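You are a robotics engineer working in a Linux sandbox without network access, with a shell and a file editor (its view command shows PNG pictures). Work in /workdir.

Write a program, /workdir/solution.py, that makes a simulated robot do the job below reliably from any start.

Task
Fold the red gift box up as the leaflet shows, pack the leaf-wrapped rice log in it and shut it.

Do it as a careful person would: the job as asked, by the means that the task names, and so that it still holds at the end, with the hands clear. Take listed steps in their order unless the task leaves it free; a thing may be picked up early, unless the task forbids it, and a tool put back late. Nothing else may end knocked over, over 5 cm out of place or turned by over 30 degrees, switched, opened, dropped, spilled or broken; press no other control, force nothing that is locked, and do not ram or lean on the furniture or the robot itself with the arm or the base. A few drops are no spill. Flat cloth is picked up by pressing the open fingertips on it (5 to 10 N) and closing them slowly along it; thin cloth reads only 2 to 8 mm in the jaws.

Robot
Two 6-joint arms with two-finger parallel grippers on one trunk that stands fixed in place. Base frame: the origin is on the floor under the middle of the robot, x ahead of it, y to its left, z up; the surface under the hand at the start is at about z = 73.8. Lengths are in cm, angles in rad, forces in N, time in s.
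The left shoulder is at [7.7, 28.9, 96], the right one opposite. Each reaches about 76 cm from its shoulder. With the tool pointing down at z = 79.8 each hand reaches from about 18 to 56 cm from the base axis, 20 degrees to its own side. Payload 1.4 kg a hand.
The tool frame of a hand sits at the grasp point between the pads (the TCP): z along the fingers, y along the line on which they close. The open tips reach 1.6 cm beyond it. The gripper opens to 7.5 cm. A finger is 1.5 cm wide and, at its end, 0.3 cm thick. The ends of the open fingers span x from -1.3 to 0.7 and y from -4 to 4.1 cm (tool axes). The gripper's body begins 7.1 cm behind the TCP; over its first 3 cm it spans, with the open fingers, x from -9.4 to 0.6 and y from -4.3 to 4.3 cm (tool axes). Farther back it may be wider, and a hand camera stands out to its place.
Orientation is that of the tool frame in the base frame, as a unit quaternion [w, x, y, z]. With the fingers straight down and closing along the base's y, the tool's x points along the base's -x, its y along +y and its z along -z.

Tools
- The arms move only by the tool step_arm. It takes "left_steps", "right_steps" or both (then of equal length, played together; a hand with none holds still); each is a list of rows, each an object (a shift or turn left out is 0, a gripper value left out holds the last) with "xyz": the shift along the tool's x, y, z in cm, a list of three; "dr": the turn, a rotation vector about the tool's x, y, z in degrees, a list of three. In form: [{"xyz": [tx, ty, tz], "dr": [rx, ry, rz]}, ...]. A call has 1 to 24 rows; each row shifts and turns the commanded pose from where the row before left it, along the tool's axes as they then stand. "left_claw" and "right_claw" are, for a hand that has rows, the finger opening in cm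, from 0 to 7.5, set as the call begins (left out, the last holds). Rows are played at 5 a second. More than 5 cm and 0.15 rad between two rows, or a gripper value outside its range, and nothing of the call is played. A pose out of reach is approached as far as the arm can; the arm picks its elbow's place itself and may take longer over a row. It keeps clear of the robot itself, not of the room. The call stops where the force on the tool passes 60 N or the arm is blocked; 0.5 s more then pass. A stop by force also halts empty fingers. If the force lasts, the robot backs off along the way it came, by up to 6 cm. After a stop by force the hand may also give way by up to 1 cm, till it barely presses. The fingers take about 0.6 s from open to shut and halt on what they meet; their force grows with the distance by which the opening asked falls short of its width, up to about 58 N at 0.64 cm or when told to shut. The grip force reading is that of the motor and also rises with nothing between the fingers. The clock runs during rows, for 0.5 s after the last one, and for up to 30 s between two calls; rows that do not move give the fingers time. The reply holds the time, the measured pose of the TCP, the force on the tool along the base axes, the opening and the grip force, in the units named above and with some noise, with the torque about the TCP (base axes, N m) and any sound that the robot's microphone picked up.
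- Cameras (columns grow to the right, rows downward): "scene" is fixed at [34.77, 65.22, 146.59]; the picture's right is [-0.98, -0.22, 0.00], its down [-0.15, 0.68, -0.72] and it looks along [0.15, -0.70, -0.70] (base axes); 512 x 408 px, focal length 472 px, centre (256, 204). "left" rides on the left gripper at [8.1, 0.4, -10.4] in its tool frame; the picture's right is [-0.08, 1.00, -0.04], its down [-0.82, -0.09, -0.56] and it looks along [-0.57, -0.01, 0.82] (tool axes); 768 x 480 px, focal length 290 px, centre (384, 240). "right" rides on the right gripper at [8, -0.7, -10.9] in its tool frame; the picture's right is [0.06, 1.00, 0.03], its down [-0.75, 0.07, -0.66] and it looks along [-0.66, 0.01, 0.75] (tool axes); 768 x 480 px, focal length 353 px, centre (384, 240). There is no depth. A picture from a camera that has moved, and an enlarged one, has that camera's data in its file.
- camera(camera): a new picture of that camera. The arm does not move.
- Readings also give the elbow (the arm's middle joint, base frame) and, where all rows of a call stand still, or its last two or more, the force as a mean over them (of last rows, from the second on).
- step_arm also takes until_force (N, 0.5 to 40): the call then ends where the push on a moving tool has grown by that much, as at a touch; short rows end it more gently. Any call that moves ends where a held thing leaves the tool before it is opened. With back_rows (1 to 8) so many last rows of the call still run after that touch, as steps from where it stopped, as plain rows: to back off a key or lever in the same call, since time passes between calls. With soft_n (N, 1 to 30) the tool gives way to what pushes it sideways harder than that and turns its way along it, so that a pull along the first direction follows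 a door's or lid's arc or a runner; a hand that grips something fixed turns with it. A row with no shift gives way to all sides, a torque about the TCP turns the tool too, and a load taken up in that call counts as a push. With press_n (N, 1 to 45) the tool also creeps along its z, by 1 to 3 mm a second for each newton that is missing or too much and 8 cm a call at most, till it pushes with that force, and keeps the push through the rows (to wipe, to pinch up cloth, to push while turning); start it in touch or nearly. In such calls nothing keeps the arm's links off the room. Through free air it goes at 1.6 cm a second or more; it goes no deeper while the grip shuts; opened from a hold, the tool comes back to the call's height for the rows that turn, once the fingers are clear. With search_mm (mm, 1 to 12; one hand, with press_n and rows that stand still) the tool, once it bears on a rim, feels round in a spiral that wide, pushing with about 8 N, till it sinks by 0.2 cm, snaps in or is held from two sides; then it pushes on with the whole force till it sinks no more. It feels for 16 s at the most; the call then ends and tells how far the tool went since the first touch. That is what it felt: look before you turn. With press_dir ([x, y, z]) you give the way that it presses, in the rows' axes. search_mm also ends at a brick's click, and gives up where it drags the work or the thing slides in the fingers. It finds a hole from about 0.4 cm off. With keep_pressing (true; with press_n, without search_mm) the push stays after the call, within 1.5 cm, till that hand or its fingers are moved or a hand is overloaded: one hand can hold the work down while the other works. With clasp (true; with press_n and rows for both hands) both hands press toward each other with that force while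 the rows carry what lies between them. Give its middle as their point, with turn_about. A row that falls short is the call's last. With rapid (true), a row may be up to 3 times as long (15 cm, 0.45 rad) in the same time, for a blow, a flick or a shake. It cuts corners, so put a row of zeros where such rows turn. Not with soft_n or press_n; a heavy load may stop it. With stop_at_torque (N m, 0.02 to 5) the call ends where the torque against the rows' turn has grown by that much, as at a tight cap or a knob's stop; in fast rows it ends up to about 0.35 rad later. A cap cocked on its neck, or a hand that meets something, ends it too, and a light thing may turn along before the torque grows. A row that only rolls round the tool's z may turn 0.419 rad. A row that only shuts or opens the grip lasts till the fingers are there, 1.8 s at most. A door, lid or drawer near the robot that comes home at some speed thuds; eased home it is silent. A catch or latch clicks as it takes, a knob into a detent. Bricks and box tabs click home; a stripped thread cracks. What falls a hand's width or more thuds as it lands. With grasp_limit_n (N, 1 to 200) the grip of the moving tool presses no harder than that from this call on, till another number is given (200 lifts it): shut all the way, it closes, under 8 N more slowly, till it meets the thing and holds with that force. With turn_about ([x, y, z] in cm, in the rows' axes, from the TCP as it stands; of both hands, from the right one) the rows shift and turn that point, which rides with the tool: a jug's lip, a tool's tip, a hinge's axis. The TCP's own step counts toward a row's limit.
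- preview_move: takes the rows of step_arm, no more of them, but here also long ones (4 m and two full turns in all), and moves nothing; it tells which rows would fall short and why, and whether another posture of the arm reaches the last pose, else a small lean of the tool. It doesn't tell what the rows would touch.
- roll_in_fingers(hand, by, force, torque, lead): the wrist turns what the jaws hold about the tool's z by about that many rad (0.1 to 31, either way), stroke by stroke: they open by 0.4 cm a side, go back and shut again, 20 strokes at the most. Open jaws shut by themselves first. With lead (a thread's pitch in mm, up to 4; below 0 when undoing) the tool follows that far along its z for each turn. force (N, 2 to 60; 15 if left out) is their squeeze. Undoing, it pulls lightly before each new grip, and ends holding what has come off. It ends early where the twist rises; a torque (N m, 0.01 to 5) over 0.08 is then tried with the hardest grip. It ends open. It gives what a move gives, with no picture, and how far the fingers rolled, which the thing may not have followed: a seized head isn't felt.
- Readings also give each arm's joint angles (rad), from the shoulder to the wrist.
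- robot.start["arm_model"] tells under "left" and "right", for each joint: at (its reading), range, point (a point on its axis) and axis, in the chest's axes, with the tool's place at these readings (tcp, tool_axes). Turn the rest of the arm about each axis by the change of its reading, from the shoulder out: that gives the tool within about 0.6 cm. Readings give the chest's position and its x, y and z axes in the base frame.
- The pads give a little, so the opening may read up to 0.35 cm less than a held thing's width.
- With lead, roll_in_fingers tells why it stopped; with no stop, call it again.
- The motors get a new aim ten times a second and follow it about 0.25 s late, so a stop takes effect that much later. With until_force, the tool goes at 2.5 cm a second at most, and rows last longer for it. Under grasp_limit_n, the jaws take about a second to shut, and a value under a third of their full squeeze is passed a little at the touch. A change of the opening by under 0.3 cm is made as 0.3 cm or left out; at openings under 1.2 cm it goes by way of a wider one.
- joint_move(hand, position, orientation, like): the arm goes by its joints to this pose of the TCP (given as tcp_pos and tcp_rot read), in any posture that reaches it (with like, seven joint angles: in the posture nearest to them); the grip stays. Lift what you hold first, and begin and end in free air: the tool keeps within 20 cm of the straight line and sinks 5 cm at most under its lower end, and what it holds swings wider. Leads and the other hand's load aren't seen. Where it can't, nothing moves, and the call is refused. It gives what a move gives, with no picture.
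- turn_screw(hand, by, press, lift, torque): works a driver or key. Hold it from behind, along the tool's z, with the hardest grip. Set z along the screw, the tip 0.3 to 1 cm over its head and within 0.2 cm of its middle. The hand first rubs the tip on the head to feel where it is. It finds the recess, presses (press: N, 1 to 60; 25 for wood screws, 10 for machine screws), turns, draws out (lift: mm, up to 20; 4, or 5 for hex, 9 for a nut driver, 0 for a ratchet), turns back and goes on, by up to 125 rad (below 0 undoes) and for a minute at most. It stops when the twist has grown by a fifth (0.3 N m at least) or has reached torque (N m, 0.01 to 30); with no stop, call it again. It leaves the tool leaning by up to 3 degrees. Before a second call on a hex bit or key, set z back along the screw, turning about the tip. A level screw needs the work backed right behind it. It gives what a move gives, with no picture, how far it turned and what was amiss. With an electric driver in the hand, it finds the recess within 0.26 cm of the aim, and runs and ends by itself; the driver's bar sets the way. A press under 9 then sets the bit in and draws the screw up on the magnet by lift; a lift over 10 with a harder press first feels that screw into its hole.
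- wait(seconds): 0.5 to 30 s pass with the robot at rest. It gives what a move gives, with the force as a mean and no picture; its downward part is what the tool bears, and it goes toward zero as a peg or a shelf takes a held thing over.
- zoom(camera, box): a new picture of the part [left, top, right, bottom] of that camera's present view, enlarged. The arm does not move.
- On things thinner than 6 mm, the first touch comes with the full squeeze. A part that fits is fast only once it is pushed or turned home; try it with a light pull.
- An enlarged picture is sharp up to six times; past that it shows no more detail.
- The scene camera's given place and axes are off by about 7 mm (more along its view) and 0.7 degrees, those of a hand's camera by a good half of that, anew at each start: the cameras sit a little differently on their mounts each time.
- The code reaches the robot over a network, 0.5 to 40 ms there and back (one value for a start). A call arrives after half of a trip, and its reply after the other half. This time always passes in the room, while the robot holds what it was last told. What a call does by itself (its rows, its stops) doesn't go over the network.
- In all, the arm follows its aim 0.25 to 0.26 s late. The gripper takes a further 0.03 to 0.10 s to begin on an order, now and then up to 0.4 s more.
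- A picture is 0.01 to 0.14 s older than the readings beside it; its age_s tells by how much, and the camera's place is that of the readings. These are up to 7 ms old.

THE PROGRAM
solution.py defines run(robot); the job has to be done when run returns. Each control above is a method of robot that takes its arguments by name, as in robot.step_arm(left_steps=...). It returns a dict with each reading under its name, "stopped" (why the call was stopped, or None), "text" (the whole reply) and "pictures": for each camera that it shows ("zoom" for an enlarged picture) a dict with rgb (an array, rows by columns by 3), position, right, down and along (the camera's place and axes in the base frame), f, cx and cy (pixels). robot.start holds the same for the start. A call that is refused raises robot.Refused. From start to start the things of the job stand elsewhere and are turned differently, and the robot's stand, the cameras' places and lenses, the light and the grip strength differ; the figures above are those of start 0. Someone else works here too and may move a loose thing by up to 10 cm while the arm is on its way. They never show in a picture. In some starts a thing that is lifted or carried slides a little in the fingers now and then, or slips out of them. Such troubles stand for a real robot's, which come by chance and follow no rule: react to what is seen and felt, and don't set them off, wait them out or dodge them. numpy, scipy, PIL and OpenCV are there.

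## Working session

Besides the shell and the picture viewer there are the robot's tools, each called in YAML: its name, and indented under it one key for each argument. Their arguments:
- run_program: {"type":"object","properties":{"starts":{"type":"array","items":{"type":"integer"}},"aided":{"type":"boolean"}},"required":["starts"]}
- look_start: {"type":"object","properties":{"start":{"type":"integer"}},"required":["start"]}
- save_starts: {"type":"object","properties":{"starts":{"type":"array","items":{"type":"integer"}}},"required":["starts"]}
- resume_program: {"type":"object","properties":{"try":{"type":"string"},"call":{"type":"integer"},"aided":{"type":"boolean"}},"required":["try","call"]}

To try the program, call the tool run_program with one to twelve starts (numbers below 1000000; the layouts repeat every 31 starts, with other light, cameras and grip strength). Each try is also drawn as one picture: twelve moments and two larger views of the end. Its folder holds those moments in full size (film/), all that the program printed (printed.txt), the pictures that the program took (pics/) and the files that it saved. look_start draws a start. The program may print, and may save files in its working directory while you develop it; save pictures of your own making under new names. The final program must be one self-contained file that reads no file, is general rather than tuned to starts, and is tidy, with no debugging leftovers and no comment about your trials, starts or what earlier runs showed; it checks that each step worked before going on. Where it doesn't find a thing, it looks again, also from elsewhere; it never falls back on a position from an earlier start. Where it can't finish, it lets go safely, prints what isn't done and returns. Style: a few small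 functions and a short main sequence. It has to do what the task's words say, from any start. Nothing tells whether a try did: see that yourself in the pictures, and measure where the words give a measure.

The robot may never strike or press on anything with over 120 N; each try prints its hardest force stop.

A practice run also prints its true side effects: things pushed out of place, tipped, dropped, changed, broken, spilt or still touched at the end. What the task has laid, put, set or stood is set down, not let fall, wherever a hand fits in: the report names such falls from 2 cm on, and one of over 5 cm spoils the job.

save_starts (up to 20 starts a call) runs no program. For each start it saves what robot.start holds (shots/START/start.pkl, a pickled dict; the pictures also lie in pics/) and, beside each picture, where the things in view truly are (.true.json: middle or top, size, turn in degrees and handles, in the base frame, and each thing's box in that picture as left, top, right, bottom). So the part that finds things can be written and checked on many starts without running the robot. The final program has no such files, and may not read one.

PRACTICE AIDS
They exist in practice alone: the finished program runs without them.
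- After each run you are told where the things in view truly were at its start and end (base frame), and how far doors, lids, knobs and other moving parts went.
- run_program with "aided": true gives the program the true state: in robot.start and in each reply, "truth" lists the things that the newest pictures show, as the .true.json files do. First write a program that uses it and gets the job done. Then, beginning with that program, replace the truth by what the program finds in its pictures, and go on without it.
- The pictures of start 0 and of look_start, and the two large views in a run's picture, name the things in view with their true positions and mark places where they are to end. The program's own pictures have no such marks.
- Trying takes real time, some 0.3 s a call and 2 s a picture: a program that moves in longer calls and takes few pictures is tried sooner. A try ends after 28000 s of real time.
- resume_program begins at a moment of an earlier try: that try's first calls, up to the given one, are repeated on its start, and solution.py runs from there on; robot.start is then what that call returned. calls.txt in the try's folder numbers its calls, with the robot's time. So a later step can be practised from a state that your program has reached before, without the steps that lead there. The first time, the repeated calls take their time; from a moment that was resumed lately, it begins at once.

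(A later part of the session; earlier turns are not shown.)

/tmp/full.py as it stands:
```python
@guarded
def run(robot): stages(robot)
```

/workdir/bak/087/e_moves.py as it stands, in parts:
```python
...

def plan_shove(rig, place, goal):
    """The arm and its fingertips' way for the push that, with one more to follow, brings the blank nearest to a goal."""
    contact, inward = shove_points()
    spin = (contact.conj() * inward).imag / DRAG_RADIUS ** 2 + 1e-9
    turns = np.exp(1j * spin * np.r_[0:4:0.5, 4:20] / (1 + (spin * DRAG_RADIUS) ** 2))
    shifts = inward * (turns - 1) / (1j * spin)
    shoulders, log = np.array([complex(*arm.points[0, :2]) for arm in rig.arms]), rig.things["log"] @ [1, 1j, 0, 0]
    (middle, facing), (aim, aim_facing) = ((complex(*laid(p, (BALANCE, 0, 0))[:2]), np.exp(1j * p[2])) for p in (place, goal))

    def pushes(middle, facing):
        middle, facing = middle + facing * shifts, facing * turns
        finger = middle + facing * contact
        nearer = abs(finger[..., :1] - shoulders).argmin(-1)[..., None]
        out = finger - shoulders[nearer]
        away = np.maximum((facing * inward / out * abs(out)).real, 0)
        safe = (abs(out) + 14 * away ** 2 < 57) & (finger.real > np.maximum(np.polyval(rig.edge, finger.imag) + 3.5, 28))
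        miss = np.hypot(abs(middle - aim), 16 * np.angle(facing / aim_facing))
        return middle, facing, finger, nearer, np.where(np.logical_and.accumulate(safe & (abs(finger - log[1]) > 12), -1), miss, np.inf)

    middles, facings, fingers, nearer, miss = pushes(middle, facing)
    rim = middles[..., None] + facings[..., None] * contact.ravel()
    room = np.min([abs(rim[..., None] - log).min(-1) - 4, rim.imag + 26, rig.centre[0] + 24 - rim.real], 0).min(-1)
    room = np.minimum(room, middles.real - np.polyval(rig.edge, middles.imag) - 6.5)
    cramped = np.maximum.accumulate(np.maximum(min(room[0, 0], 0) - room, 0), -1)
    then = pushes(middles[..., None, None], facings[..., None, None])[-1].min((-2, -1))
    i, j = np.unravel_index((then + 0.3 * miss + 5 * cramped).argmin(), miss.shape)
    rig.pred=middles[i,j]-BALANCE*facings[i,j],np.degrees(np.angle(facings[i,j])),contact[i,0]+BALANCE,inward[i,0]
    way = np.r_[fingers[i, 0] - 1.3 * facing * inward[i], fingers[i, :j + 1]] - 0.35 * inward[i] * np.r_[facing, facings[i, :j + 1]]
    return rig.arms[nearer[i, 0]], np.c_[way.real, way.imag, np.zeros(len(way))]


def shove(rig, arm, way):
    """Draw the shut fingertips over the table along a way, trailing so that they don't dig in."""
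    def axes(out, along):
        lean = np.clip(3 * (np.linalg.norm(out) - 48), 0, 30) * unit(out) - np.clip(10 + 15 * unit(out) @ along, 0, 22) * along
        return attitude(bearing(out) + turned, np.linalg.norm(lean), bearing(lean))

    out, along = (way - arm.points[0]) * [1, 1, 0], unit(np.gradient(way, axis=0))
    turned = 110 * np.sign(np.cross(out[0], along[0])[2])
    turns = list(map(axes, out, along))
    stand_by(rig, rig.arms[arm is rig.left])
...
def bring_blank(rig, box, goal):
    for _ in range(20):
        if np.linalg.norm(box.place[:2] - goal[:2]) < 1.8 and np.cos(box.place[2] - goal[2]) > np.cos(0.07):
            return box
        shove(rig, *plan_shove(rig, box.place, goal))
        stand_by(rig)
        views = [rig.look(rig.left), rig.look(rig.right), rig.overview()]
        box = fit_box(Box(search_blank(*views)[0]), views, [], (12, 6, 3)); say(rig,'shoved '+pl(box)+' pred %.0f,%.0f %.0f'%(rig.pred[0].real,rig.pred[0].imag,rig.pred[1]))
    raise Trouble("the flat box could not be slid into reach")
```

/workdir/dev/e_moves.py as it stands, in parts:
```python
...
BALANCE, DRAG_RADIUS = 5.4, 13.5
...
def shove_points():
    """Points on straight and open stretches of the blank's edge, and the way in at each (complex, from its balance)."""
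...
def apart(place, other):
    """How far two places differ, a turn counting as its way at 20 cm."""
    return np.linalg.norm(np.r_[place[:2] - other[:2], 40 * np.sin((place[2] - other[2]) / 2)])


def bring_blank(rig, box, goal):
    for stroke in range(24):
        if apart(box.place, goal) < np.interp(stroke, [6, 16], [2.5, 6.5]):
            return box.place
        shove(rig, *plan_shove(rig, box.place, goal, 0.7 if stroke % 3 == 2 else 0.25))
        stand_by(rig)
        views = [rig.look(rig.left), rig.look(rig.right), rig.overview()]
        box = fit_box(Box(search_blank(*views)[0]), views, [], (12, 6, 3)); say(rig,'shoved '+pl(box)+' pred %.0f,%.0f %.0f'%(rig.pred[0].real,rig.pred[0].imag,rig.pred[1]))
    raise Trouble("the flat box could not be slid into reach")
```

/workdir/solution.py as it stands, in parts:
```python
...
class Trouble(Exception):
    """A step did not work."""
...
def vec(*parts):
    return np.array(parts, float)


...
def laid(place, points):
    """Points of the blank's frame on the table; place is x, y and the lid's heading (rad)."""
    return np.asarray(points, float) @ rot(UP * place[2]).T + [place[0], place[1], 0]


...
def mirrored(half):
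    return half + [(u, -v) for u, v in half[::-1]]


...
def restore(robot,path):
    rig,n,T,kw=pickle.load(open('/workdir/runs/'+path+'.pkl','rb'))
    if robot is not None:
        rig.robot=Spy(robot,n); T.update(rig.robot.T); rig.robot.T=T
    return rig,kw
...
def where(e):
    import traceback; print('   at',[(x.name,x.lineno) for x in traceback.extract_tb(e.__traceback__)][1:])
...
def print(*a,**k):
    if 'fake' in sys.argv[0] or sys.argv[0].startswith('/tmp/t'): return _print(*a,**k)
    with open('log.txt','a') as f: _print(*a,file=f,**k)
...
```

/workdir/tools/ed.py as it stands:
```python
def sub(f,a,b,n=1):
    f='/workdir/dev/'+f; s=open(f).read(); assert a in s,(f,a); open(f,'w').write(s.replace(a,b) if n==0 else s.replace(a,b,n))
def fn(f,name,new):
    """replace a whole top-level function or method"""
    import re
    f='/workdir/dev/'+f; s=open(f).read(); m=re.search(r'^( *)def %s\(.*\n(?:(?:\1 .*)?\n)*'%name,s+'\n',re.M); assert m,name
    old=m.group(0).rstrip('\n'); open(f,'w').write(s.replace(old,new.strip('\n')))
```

```bash
cd /workdir && cat dev/dbg.py && cat tools/shovesim.py && cat mk.sh && cat tools/ed.py
```

```text
import pickle, os, time, copy
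np.set_printoptions(precision=2, suppress=True, linewidth=220)
SHORT={'front wall':'F','back wall':'B','lid':'lid','tuck flap':'tuck','left front ear':'eFL','right front ear':'eFR','left back ear':'eBL','right back ear':'eBR','left outer wall':'oL','left wall top':'tL','left inner wall':'iL','right outer wall':'oR','right wall top':'tR','right inner wall':'iR','left lid wing':'wL','right lid wing':'wR'}
class Spy:
    def __init__(s,robot,n=0):
        s.r=robot; s.start=robot.start; s.Refused=robot.Refused; s.T={}; s.n=n; s.take(robot.start)
    def take(s,r):
        s.fresh={t['name'] for t in r.get('truth') or []}; s.__dict__.setdefault('lately',[]).append(s.fresh)
        for t in r.get('truth') or []: s.T[t['name']]=t
    def __getattr__(s,k):
        def f(**a):
            r=getattr(s.r,k)(**a); s.n+=1; s.take(r)
            if k in('step_arm','wait','joint_move'):
                extra=[l for l in r['text'].split('\n') if not l.startswith(('time:','left_','right_','chest','left joints allow','right joints allow','stops so far'))]
                if extra or r['stopped']: print('   !!',s.n,(r['stopped'] or '')[:90],*[e.replace('out of reach, approached as far as the arm can','oor')[:110] for e in extra])
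            return r
        return f
    def changed(s,k):
        a=round(s.T['red gift box '+k]['now']); d=s.__dict__.setdefault('last',{})
        if d.get(k)==a: return False
        d[k]=a; return True
    def state(s):
        b=s.T.get('red gift box')
        if not b: return ''
        return 'box %s %d t%d '%(b['centre'],(b['yaw']+90+180)%360-180,b['tilt'])+' '.join('%s=%d%s'%(v,round(s.T['red gift box '+k]['now']),'' if 'red gift box '+k in s.fresh else '?') for k,v in SHORT.items() if 'red gift box '+k in s.T and abs(s.T['red gift box '+k]['now'])>=1.5 and s.changed(k))
def say(rig,tag,arm=None):
    s=rig.robot
    print('#%d %s'%(s.n,tag),*(['tip',arm.tip()[0],'aim',arm.tip(arm.aim)[0],'F',arm.force.round(0)] if arm else []),s.state())
import sys, types
_m=sys.modules['_sol']=types.ModuleType('_sol')
for _n,_c in list(globals().items()):
    if isinstance(_c,type) and _c.__module__==__name__: _c.__module__='_sol'; setattr(_m,_n,_c)
def save(rig,tag,**kw):
    r=rig.robot; rig.robot=None
    pickle.dump((rig,r.n,r.T,kw),open('%s.pkl'%tag,'wb')); rig.robot=r
    print('SAVED',tag,'call',r.n)
def restore(robot,path):
    rig,n,T,kw=pickle.load(open('/workdir/runs/'+path+'.pkl','rb'))
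    if robot is not None:
        rig.robot=Spy(robot,n); T.update(rig.robot.T); rig.robot.T=T
    return rig,kw
def peek(rig,p,r=8):
    return rig.overview(np.array(p)+np.array(list(itertools.product((-r,r),(-r,r),(0,r*0.7)))))
def draw(box,views,name=None,size=420):
    tiles=[]
    for v in views:
        seen,px,n=box.outline(v); allp=v.project(box.edges())
        lo=np.clip(allp.min(0)-10,0,None).astype(int); hi=np.minimum(allp.max(0)+10,v.rgb.shape[1::-1]).astype(int)
        s=size/max(hi-lo); im=cv2.resize(v.rgb[lo[1]:hi[1],lo[0]:hi[0]],None,fx=s,fy=s,interpolation=cv2.INTER_CUBIC)
        c=contrast(v,px,n,1.5)[1].max(1)
        for p,k in zip(px,c): cv2.circle(im,tuple(int(a) for a in((p-lo+0.5)*s)),1,(0,255,0) if k>0.07 else (0,0,255),-1)
        tiles.append(np.pad(im,((0,max(0,size+1-im.shape[0])),(0,0),(0,0))))
    im=np.hstack(tiles)
    if name: cv2.imwrite(name+'.png',im[...,::-1])
    return im
def pl(box): return '%s %.1f '%(box.place[:2],box.heading)+' '.join('%s=%.0f'%(AB[k],a) for k,a in box.angles.items() if abs(a)>3)
def guarded(f):
    def run(robot):
        try: f(robot)
        except Exception as e:
            import traceback; print('CRASH',repr(e),[(x.name,x.lineno) for x in traceback.extract_tb(e.__traceback__)][1:])
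    return run
def shot(rig,box,tag,arm=None,c=(5,0),r=16):
    peek(rig,box.at(*c),r); say(rig,tag,arm)
TRUE={n:'red gift box '+(n.replace('wing','lid wing').replace('top','wall top')+(' wall' if n.split()[-1] in('front','back','outer','inner') else ' flap' if n=='tuck' else '')) for n in NAMES[1:]}
def true_box(rig):
    s=rig.robot; b=s.T['red gift box']
    return Box(vec(*b['centre'][:2],np.radians(b['yaw']+90)),{n:(s.T[TRUE[n]]['now'] if n!='base' and TRUE[n] in s.T else 0.0) for n in NAMES})
_find_box=find_box; RIG=[]
AB={n:SHORT[TRUE[n][13:]] for n in NAMES[1:]}
def find_box(box,V,names):
    if not RIG: return _find_box(box,V,names)
    rig=RIG[0]; s=rig.robot; raw=[(v.rgb,v.f,v.centre,v.p,v.R) for v in V]
    new=_find_box(box,V,names)
    if not s.T: print('#%d seen'%s.n,pl(new)); return new
    fresh=set().union(*s.lately[-3:]); true=true_box(rig)
    if not hasattr(rig,'off'): rig.off=Box(new.place-true.place).place; print('off',rig.off)
    true=true.changed(rig.off); e=Box(new.place-true.place).place
    if apart(new.place,true.place)<1.5: rig.off=rig.off+0.5*e
    pickle.dump((raw,box.place,box.angles,true.place,true.angles,[n for n in NAMES[1:] if TRUE[n] in fresh],list(names)),open('sv%d.pkl'%s.n,'wb'))
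    bad=' '.join('%s%s:%.0f>%.0f'%(AB[n],'' if TRUE[n] in fresh else '?',true.slope(n),new.slope(n)) for n in NAMES[1:] if 'top' not in n and abs(new.slope(n)-true.slope(n))>(3 if n in names else 7) and not('ear' in n and true.angles[n.split()[0]+' outer']>80))
    say(rig,'survey %s %.0f %s {%s}'%(new.place[:2].round(1),new.heading,'OFF%s'%e if apart(new.place,true.place)>0.7 else '',bad))
    return new
def where(e):
    import traceback; print('   at',[(x.name,x.lineno) for x in traceback.extract_tb(e.__traceback__)][1:])
def own(rig,arm,tag,cam=None):
    rig.look(cam or arm); say(rig,tag,arm)
def stages(robot,first=None,last=None):
    if first: rig=restore(robot,first)[0]; rig.__dict__.setdefault('edge',(-0.2,36)); names=[f.__name__ for f in STEPS]; todo=STEPS[names.index(first.split('/')[1])+1:]
    else: rig=Rig(Spy(robot)); todo=STEPS
    RIG[:]=[rig]
    for step in todo:
        if not carry_out(rig,step): print('GAVE UP'); break
        save(rig,step.__name__)
        if step.__name__==last: break
    return rig
_print=print
def print(*a,**k):
    if 'fake' in sys.argv[0] or sys.argv[0].startswith('/tmp/t'): return _print(*a,**k)
    with open('log.txt','a') as f: _print(*a,file=f,**k)
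def closeup(rig,arm,point,half=30):
    v=rig.look(arm); c=v.project(point); return rig.robot.zoom(camera=arm.name,box=[int(c[0]-1.6*half),int(c[1]-half),int(c[0]+1.6*half),int(c[1]+half)])
def midway(robot,state,n,first,last=None,holder=None):
    rig=restore(robot,state)[0]
    if 'fake' not in sys.argv[0]:
        rig.note(robot.start) if 'left_tcp_pos' in robot.start else rig.note(rig.robot.wait(seconds=0.5))
        rig.robot.n+=n-pickle.load(open('/workdir/runs/'+state+'.pkl','rb'))[1]
        for arm in rig.arms: rig.anchor(arm,arm.q)
    RIG[:]=[rig]; rig.box=true_box(rig).changed(rig.off) if 0 else rig.box
    stand_by(rig); [rig.look(a) for a in rig.arms]; rig.overview(); rig.box=true_box(rig).changed(rig.off)
    survey(rig); names=[f.__name__ for f in STEPS]
    for step in STEPS[names.index(first):]:
        if not carry_out(rig,step): print('GAVE UP'); break
        save(rig,step.__name__)
        if step.__name__==last: break
"""dry run of set_up's log carry and lay_ready's shoves over all layouts"""
import os; os.environ['OMP_NUM_THREADS']=os.environ['OPENBLAS_NUM_THREADS']='1'
import sys,pickle,numpy as np,traceback,time
A=sys.argv[1:]; sys.path.insert(0,'/workdir'); sys.argv=['fake']
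import solution as S
L=pickle.load(open('/workdir/tools/layouts.pkl','rb')); G=[9]
def play(self,tracks,claws=None,**o):
    for arm,t in tracks.items():
        arm.aim=arm.q=t[-1]; e=arm.errors; arm.errors=0*e
        b=np.concatenate([arm.bulk(q) for q in t[::2]+t[-1:]]); arm.errors=e
        G[0]=min(G[0],(np.hypot(np.maximum(b[:,0]-17,0),np.maximum(b[:,2]-12,0))+np.minimum(0,np.maximum(b[:,0]-17,b[:,2]-12))-b[:,3]).min())
        if (claws or {}).get(arm) is not None: arm.opening=claws[arm]
    return True
S.Rig.play=play; S.shot=S.own=S.say=S.print=S.save=lambda *a,**k: None
S.travel=lambda rig,arm,goal,claw=None,rest=0: rig.play({arm:[goal]},{arm:claw})
def one(job):
    n,seed=job; rng=np.random.default_rng(seed*100+n); G[0]=9
    rig=S.restore(None,'075_start7/lay_ready')[0]
    for a in rig.arms: a.errors[:6]=rng.normal(size=6)*np.radians([1,1,1,2,2,2]); a.errors[6:9]=rng.normal(size=3)*0.8
    rig.edge,place,log,rig.log_spot,rig.centre=L[n]; rig.centre=S.vec(np.interp(rig.edge[1],[26,38],[43,47]),3)
    out=[]
    state=[np.array(log)]; S.spot_log=lambda rig: state[0]
    def pick(rig,plans):
        arm,g=next((p for p in plans(state[0]) if p[1]),(None,None))
        if not g: raise S.Trouble('log out of reach %s'%state[0])
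        S.fly(rig,arm,g[0]); T=g[1][1]@g[0][1].T; c=g[1][0]+T@(np.r_[state[0][:2],2.25]-g[0][0])
        state[0]=np.r_[c[:2],np.radians(S.bearing(T@S.heading(np.degrees(state[0][2]))))]; out.append('c'+arm.name[0]); return arm,g[1]
    S.pick_log=pick
    try:
        if 'nolog' not in A: S.put_log_aside(rig)
        rig.things={'log':np.c_[S.laid(rig.log_spot,[(u,0,2) for u in(-4,0,4)]),[3]*3]}
        goal=S.vec(rig.centre[0],6,np.radians(94)); place=np.array(place)+rng.normal(size=3)*[.7,.7,.01]
        for k in range(24):
            if S.apart(place,goal)<np.interp(k,[6,16],[2.5,6.5]):
                m=place[0]-np.polyval(rig.edge,place[1]+5.4); out.append('' if m>7 and k<9 else ' (%.0f,%.0f,%.0f m%.1f)'%(*place[:2],np.degrees(place[2]),m)); break
            arm,way=S.plan_shove(rig,place,goal,0.7 if k%3==2 else 0.25); out.append(arm.name[0]); S.shove(rig,arm,way)
            new=S.vec(rig.pred[0].real,rig.pred[0].imag,np.radians(rig.pred[1])); place=new+rng.normal(size=3)*[1,1,.07]*(0.15+0.04*len(way))
        else: out.append('NOT DONE')
    except S.Trouble as e: out.append(' FAIL %s %s %s'%(e,[f.name for f in traceback.extract_tb(e.__traceback__)][1:],way[[0,-1],:2].round().tolist() if 'way' in dir() else ''))
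    return '%d.%d %s %s'%(n,seed,''.join(out),'PLAT %.1f'%G[0] if G[0]<-0.5 else '')
if __name__=='__main__':
    import multiprocessing as mp
    R=mp.Pool(os.cpu_count()).map(one,[(n,s) for n in eval(A[0]) for s in range(int(A[1]))],1)
    print(np.mean([len(r.split()[1])-2 for r in R]),' | '.join(r for r in R if 'FAIL' not in r and len(r.split())>2)); print('\n'.join(r for r in R if 'FAIL' in r))
#!/bin/bash
# usage: mk.sh < experiment main
cd /workdir; cat dev/[a-z]_*.py dev/dbg.py > dev/all.py; cat dev/all.py - > solution.py; python3 -m py_compile solution.py
def sub(f,a,b,n=1):
    f='/workdir/dev/'+f; s=open(f).read(); assert a in s,(f,a); open(f,'w').write(s.replace(a,b) if n==0 else s.replace(a,b,n))
def fn(f,name,new):
    """replace a whole top-level function or method"""
    import re
    f='/workdir/dev/'+f; s=open(f).read(); m=re.search(r'^( *)def %s\(.*\n(?:(?:\1 .*)?\n)*'%name,s+'\n',re.M); assert m,name
    old=m.group(0).rstrip('\n'); open(f,'w').write(s.replace(old,new.strip('\n')))
```

```bash
cd /workdir && cat > /tmp/e1.py <<'E'
import sys; sys.path.insert(0,'/workdir/tools')
from ed import *
fn('e_moves.py','plan_shove','''
def plan_shove(rig, place, goal):
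    """The arm and its fingertips' way for the first of the few pushes that bring the blank nearest to a goal."""
    contact, inward = shove_points()
    spin = (contact.conj() * inward).imag / DRAG_RADIUS ** 2 + 1e-9
    turns = np.exp(1j * spin * np.r_[0, 1:4:0.5, 4:20] / (1 + (spin * DRAG_RADIUS) ** 2))
    shifts = inward * (turns - 1) / (1j * spin)
    shoulders, log = np.array([complex(*arm.points[0, :2]) for arm in rig.arms]), rig.things["log"] @ [1, 1j, 0, 0]
    (middle, facing), (aim, aim_facing) = ((complex(*laid(p, (BALANCE, 0, 0))[:2]), np.exp(1j * p[2])) for p in (place, goal))

    def pushes(middle, facing):
        """For each point of contact and length of push: the place reached, the fingertips, the arm, the miss, the cost."""
        middle, facing = middle + facing * shifts, facing * turns
        finger, rim = middle + facing * contact, middle[..., None] + facing[..., None] * contact.ravel()
        nearer = abs(finger[..., :1] - shoulders).argmin(-1)[..., None]
        out = finger - shoulders[nearer]
        away = np.maximum((facing * inward / out * abs(out)).real, 0)
        safe = (abs(out) + 14 * away ** 1.5 < 56.5) & (finger.real > np.maximum(np.polyval(rig.edge, finger.imag) + 3.5, 28))
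        safe = np.logical_and.accumulate(safe & (abs(finger - log[1]) > 12), -1) & (shifts != 0)
        room = np.min([*(abs(rim - end) - 4 for end in log), rim.imag + 26, rig.centre[0] + 24 - rim.real], (0, -1))
        room = np.minimum(room, middle.real - np.polyval(rig.edge, middle.imag) - 6.5)
        cramped = np.maximum.accumulate(np.maximum(np.minimum(room[..., :1], 0) - room, 0), -1)
        miss = np.hypot(abs(middle - aim), 16 * np.angle(facing / aim_facing))
        return middle, facing, finger, nearer, miss, np.where(safe, 0.5 + 0.15 * miss + 4 * cramped, np.inf)

    middles, facings, fingers, nearer, miss, cost = pushes(middle, facing)
    at, to, first, best = middles, facings, np.arange(cost.size).reshape(cost.shape), (np.inf, 0)
    for _ in range(5):
        order = np.argsort(cost + miss, axis=None)
        best = min(best, ((cost + miss).flat[order[0]], first.flat[order[0]]))
        cells = np.round(at.flat[order] / 2.5) + 1000 * np.round(np.angle(to.flat[order]) / 0.15)
        at, to, first, so_far = (a.flat[order[np.sort(np.unique(cells, return_index=True)[1])[:120]]][:, None, None]
                                 for a in (at, to, first, cost))
        at, to, _, _, miss, cost = pushes(at, to)
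        cost, first = cost + so_far, np.broadcast_to(first, cost.shape)
    if np.isinf(best[0]):
        raise Trouble("the flat box is out of reach")
    i, j = np.unravel_index(best[1], middles.shape)
    rig.pred=middles[i,j]-BALANCE*facings[i,j],np.degrees(np.angle(facings[i,j])),contact[i,0]+BALANCE,inward[i,0]
    way = np.r_[fingers[i, 0] - 1.3 * facing * inward[i], fingers[i, :j + 1]] - 0.35 * inward[i] * np.r_[facing, facings[i, :j + 1]]
    return rig.arms[nearer[i, 0]], np.c_[way.real, way.imag, np.zeros(len(way))]
''')
sub('e_moves.py','plan_shove(rig, box.place, goal, 0.7 if stroke % 3 == 2 else 0.25)','plan_shove(rig, box.place, goal)')
E
python3 /tmp/e1.py && ./mk.sh < /tmp/full.py && sed -i 's/S.plan_shove(rig,place,goal,0.7 if k%3==2 else 0.25)/S.plan_shove(rig,place,goal)/' tools/shovesim.py && nproc && cat > /tmp/t1.py <<'E'
import sys,time,numpy as np
sys.path.insert(0,'/workdir')
import solution as S
print(len(S.shove_points()[0]))
for run,place in (('090_start27',(47.5,4.6,150)),('090_start27',None),('090_start2',None),('090_start7',None),('090_start21',None)):
    rig=S.restore(None,run+'/set_up')[0]
    p=rig.box.place if place is None else S.vec(place[0],place[1],np.radians(place[2]))
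    goal=S.vec(rig.centre[0],6,np.radians(94)); print(run,rig.edge,rig.centre,rig.log_spot,p)
    for k in range(12):
        if S.apart(p,goal)<2.5: break
        t=time.time(); arm,way=S.plan_shove(rig,p,goal)
        p=S.vec(rig.pred[0].real,rig.pred[0].imag,np.radians(rig.pred[1])); print('  ',arm.name,way[0,:2],way[-1,:2],p[:2],'%.0f'%rig.pred[1],'%.1fs'%(time.time()-t))
E
python3 /tmp/t1.py
```

```text
2
42
090_start27 (np.float64(-0.08000000000000018), 37) [46.67  3.  ] [ 65.31 -19.22   0.7 ] [47.5   4.6   2.62]
   right [ 45.72 -11.89] [ 47.3  -10.14] [47.86  5.26] 152 1.7s
   right [ 45.   -13.79] [ 42.82 -12.94] [47.46  5.29] 150 1.6s
   right [ 44.9  -12.13] [ 42.74 -11.21] [47.    5.35] 148 1.4s
   right [ 44.64 -11.06] [46.28 -9.37] [47.39  6.  ] 150 1.4s
   right [ 44.83 -11.42] [ 42.68 -10.5 ] [46.94  6.06] 148 1.5s
   right [ 43.74 -11.25] [ 41.62 -10.25] [46.49  6.15] 146 1.5s
   right [ 43.53 -10.17] [45.23 -8.54] [46.9   6.78] 148 1.4s
   right [ 43.71 -10.53] [41.59 -9.54] [46.45  6.86] 146 1.6s
   right [ 48.68 -10.13] [47.46 -8.16] [46.    7.67] 145 1.4s
   right [48.   -9.34] [45.22 -5.32] [44.51 10.57] 142 1.4s
   left [48.97 27.03] [52.18 24.16] [45.04  9.24] 136 1.4s
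   left [38.56 32.36] [48.12 21.41] [46.38 -1.26] 117 1.6s
090_start27 (np.float64(-0.08000000000000018), 37) [46.67  3.  ] [ 65.31 -19.22   0.7 ] [55.67  8.53 -2.6 ]
   right [51.69 -9.5 ] [41.97 -5.77] [52.61  9.11] -168 1.4s
   left [51.   31.71] [59.76 18.58] [52.69 -1.59] 169 1.5s
   right [ 43.2  -15.19] [44.75 -3.95] [54.85  7.69] 165 1.4s
   right [56.82 -9.8 ] [41.81 -7.22] [48.98  8.31] 138 1.3s
   left [41.89 31.26] [52.94 18.69] [50.51 -3.92] 115 1.4s
   right [ 50.35 -17.69] [41.41 -6.45] [46.13  5.25] 96 1.4s
090_start2 (np.float64(-0.0400000000000002), 39) [47.  3.] [ 65.64 -19.22   0.7 ] [48.95 11.71  0.13]
   left [58.53 25.91] [42.4  14.05] [42.68 -1.85] 41 1.3s
   right [ 43.22 -19.21] [50.14 -7.16] [45.95  8.45] 53 1.3s
   left [50.   31.91] [43.27 20.63] [45.54 -1.77] 68 1.4s
   left [52.71 25.13] [48.16 18.98] [44.25 -7.28] 74 1.7s
   right [ 45.31 -20.51] [52.54 -6.04] [47.43  4.89] 92 1.4s
090_start7 (np.float64(-0.12000000000000016), 36) [46.33  3.  ] [ 64.97 -19.22   0.7 ] [57.85 23.75  2.94]
   left [60.01 46.23] [59.98 32.36] [54.21 11.86] 158 1.5s
   right [53.97 -5.74] [40.35 -1.81] [48.88 13.02] 132 1.4s
   left [43.87 36.5 ] [55.08 19.94] [48.77 -1.9 ] 105 1.4s
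   right [ 48.1  -14.94] [43.29 -5.34] [46.4   6.08] 95 1.3s
090_start21 (np.float64(-2.220446049250313e-16), 38) [47.  3.] [ 65.64 -19.22   0.7 ] [48.74  6.97  0.01]
   left [54.92 25.22] [43.91 22.99] [45.64  4.26] 21 1.3s
   left [51.68 20.3 ] [41.81 10.55] [42.7  -5.33] 43 1.3s
   right [ 43.9  -22.66] [51.87 -6.42] [46.05  8.65] 59 1.4s
   left [47.6  32.41] [44.13 25.5 ] [46.09  3.06] 67 1.7s
   left [53.64 29.86] [47.74 22.06] [44.4  -4.29] 75 1.4s
   right [ 45.74 -17.49] [51.61 -5.9 ] [47.02  5.26] 90 1.4s
```

```bash
cd /workdir && cat > /tmp/t2.py <<'E'
import sys,time,numpy as np,cv2
sys.path.insert(0,'/workdir')
import solution as S
rig=S.restore(None,'090_start27/set_up')[0]
p=S.vec(47.5,4.6,np.radians(150))
im=np.full((700,900,3),255,np.uint8)
def P(x,y): return (int(450-y*9),int(700-(x-10)*9))
o=S.laid(p,np.c_[S.mirrored(S.OUTLINE),np.zeros(len(S.mirrored(S.OUTLINE)))])
cv2.polylines(im,[np.array([P(*q[:2]) for q in o])],True,(0,0,200),2)
c,inw=S.shove_points(); f=np.exp(1j*p[2]); m=complex(*S.laid(p,(S.BALANCE,0,0))[:2])
sh=np.array([complex(*a.points[0,:2]) for a in rig.arms])
for a,b in zip(c.ravel(),inw.ravel()):
    z=m+f*a; w=z-3*f*b; out=z-sh[abs(z-sh).argmin()]; away=max((f*b/out*abs(out)).real,0)
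    ok=abs(out)+14*away**1.5<56.5 and z.real>np.polyval(rig.edge,z.imag)+3.5
    cv2.arrowedLine(im,P(w.real,w.imag),P(z.real,z.imag),(0,160,0) if ok else (150,150,150),2)
cv2.line(im,P(np.polyval(rig.edge,50),50),P(np.polyval(rig.edge,-50),-50),(0,0,0),1)
for l in rig.things['log']: cv2.circle(im,P(*l[:2]),27,(0,120,0),1)
cv2.circle(im,P(m.real,m.imag),4,(0,0,0),-1)
for s in sh: cv2.circle(im,P(s.real,s.imag),int(56.5*9),(200,200,0),1)
cv2.imwrite('/tmp/m.png',im)
E
python3 /tmp/t2.py
```

```text
(no output)
```

View /tmp/m.png

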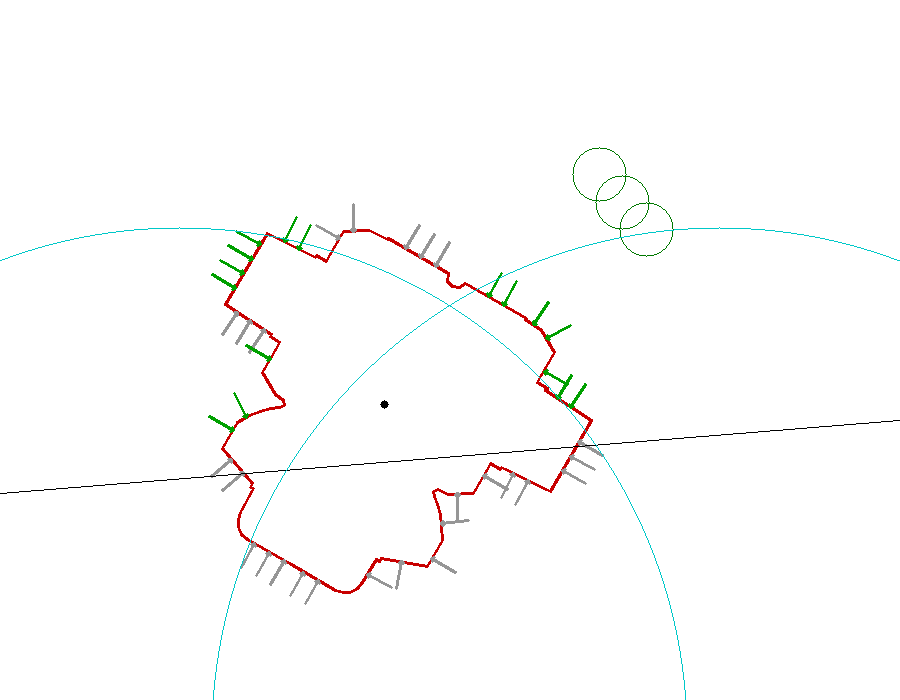

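```bash
cd /workdir && time python3 tools/shovesim.py "[2,7,21,27]" 8 nolog
```

```text
multiprocessing.pool.RemoteTraceback: 
"""
Traceback (most recent call last):
  File "/workdir/solution.py", line 249, in anchor
    self.note(self.robot.joint_move(hand=arm.name, position=p.tolist(), like=np.insert(arm.aim, 2, 0).tolist(),
              ^^^^^^^^^^^^^^^^^^^^^
AttributeError: 'NoneType' object has no attribute 'joint_move'

During handling of the above exception, another exception occurred:

Traceback (most recent call last):
  File "/workdir/tools/shovesim.py", line 36, in one
    arm,way=S.plan_shove(rig,place,goal); out.append(arm.name[0]); S.shove(rig,arm,way)
                                                                   ~~~~~~~^^^^^^^^^^^^^
  File "/workdir/solution.py", line 1022, in shove
    stand_by(rig, rig.arms[arm is rig.left])
    ~~~~~~~~^^^^^^^^^^^^^^^^^^^^^^^^^^^^^^^^
  File "/workdir/solution.py", line 864, in stand_by
    rig.anchor(arm, arm.aim)
    ~~~~~~~~~~^^^^^^^^^^^^^^
  File "/workdir/solution.py", line 251, in anchor
    except self.robot.Refused as refusal:
           ^^^^^^^^^^^^^^^^^^
AttributeError: 'NoneType' object has no attribute 'Refused'
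"""

The above exception was the direct cause of the following exception:

Traceback (most recent call last):
  File "/workdir/tools/shovesim.py", line 43, in <module>
    R=mp.Pool(os.cpu_count()).map(one,[(n,s) for n in eval(A[0]) for s in range(int(A[1]))],1)
AttributeError: 'NoneType' object has no attribute 'Refused'

real	0m24.679s
user	0m38.133s
sys	0m9.296s
```

```bash
cd /workdir && sed -i 's/^S.Rig.play=play;/S.Rig.anchor=lambda *a: None; S.Rig.play=play;/' tools/shovesim.py && time python3 tools/shovesim.py "[2,7,21,27]" 8 nolog
```

```text
4.1875 2.2 lrllrrlr (44,6,94 m6.5)  | 21.6 llrllrlrrlrlrl (51,4,87 m13.2) 

real	2m30.575s
user	3m53.532s
sys	0m49.780s
```

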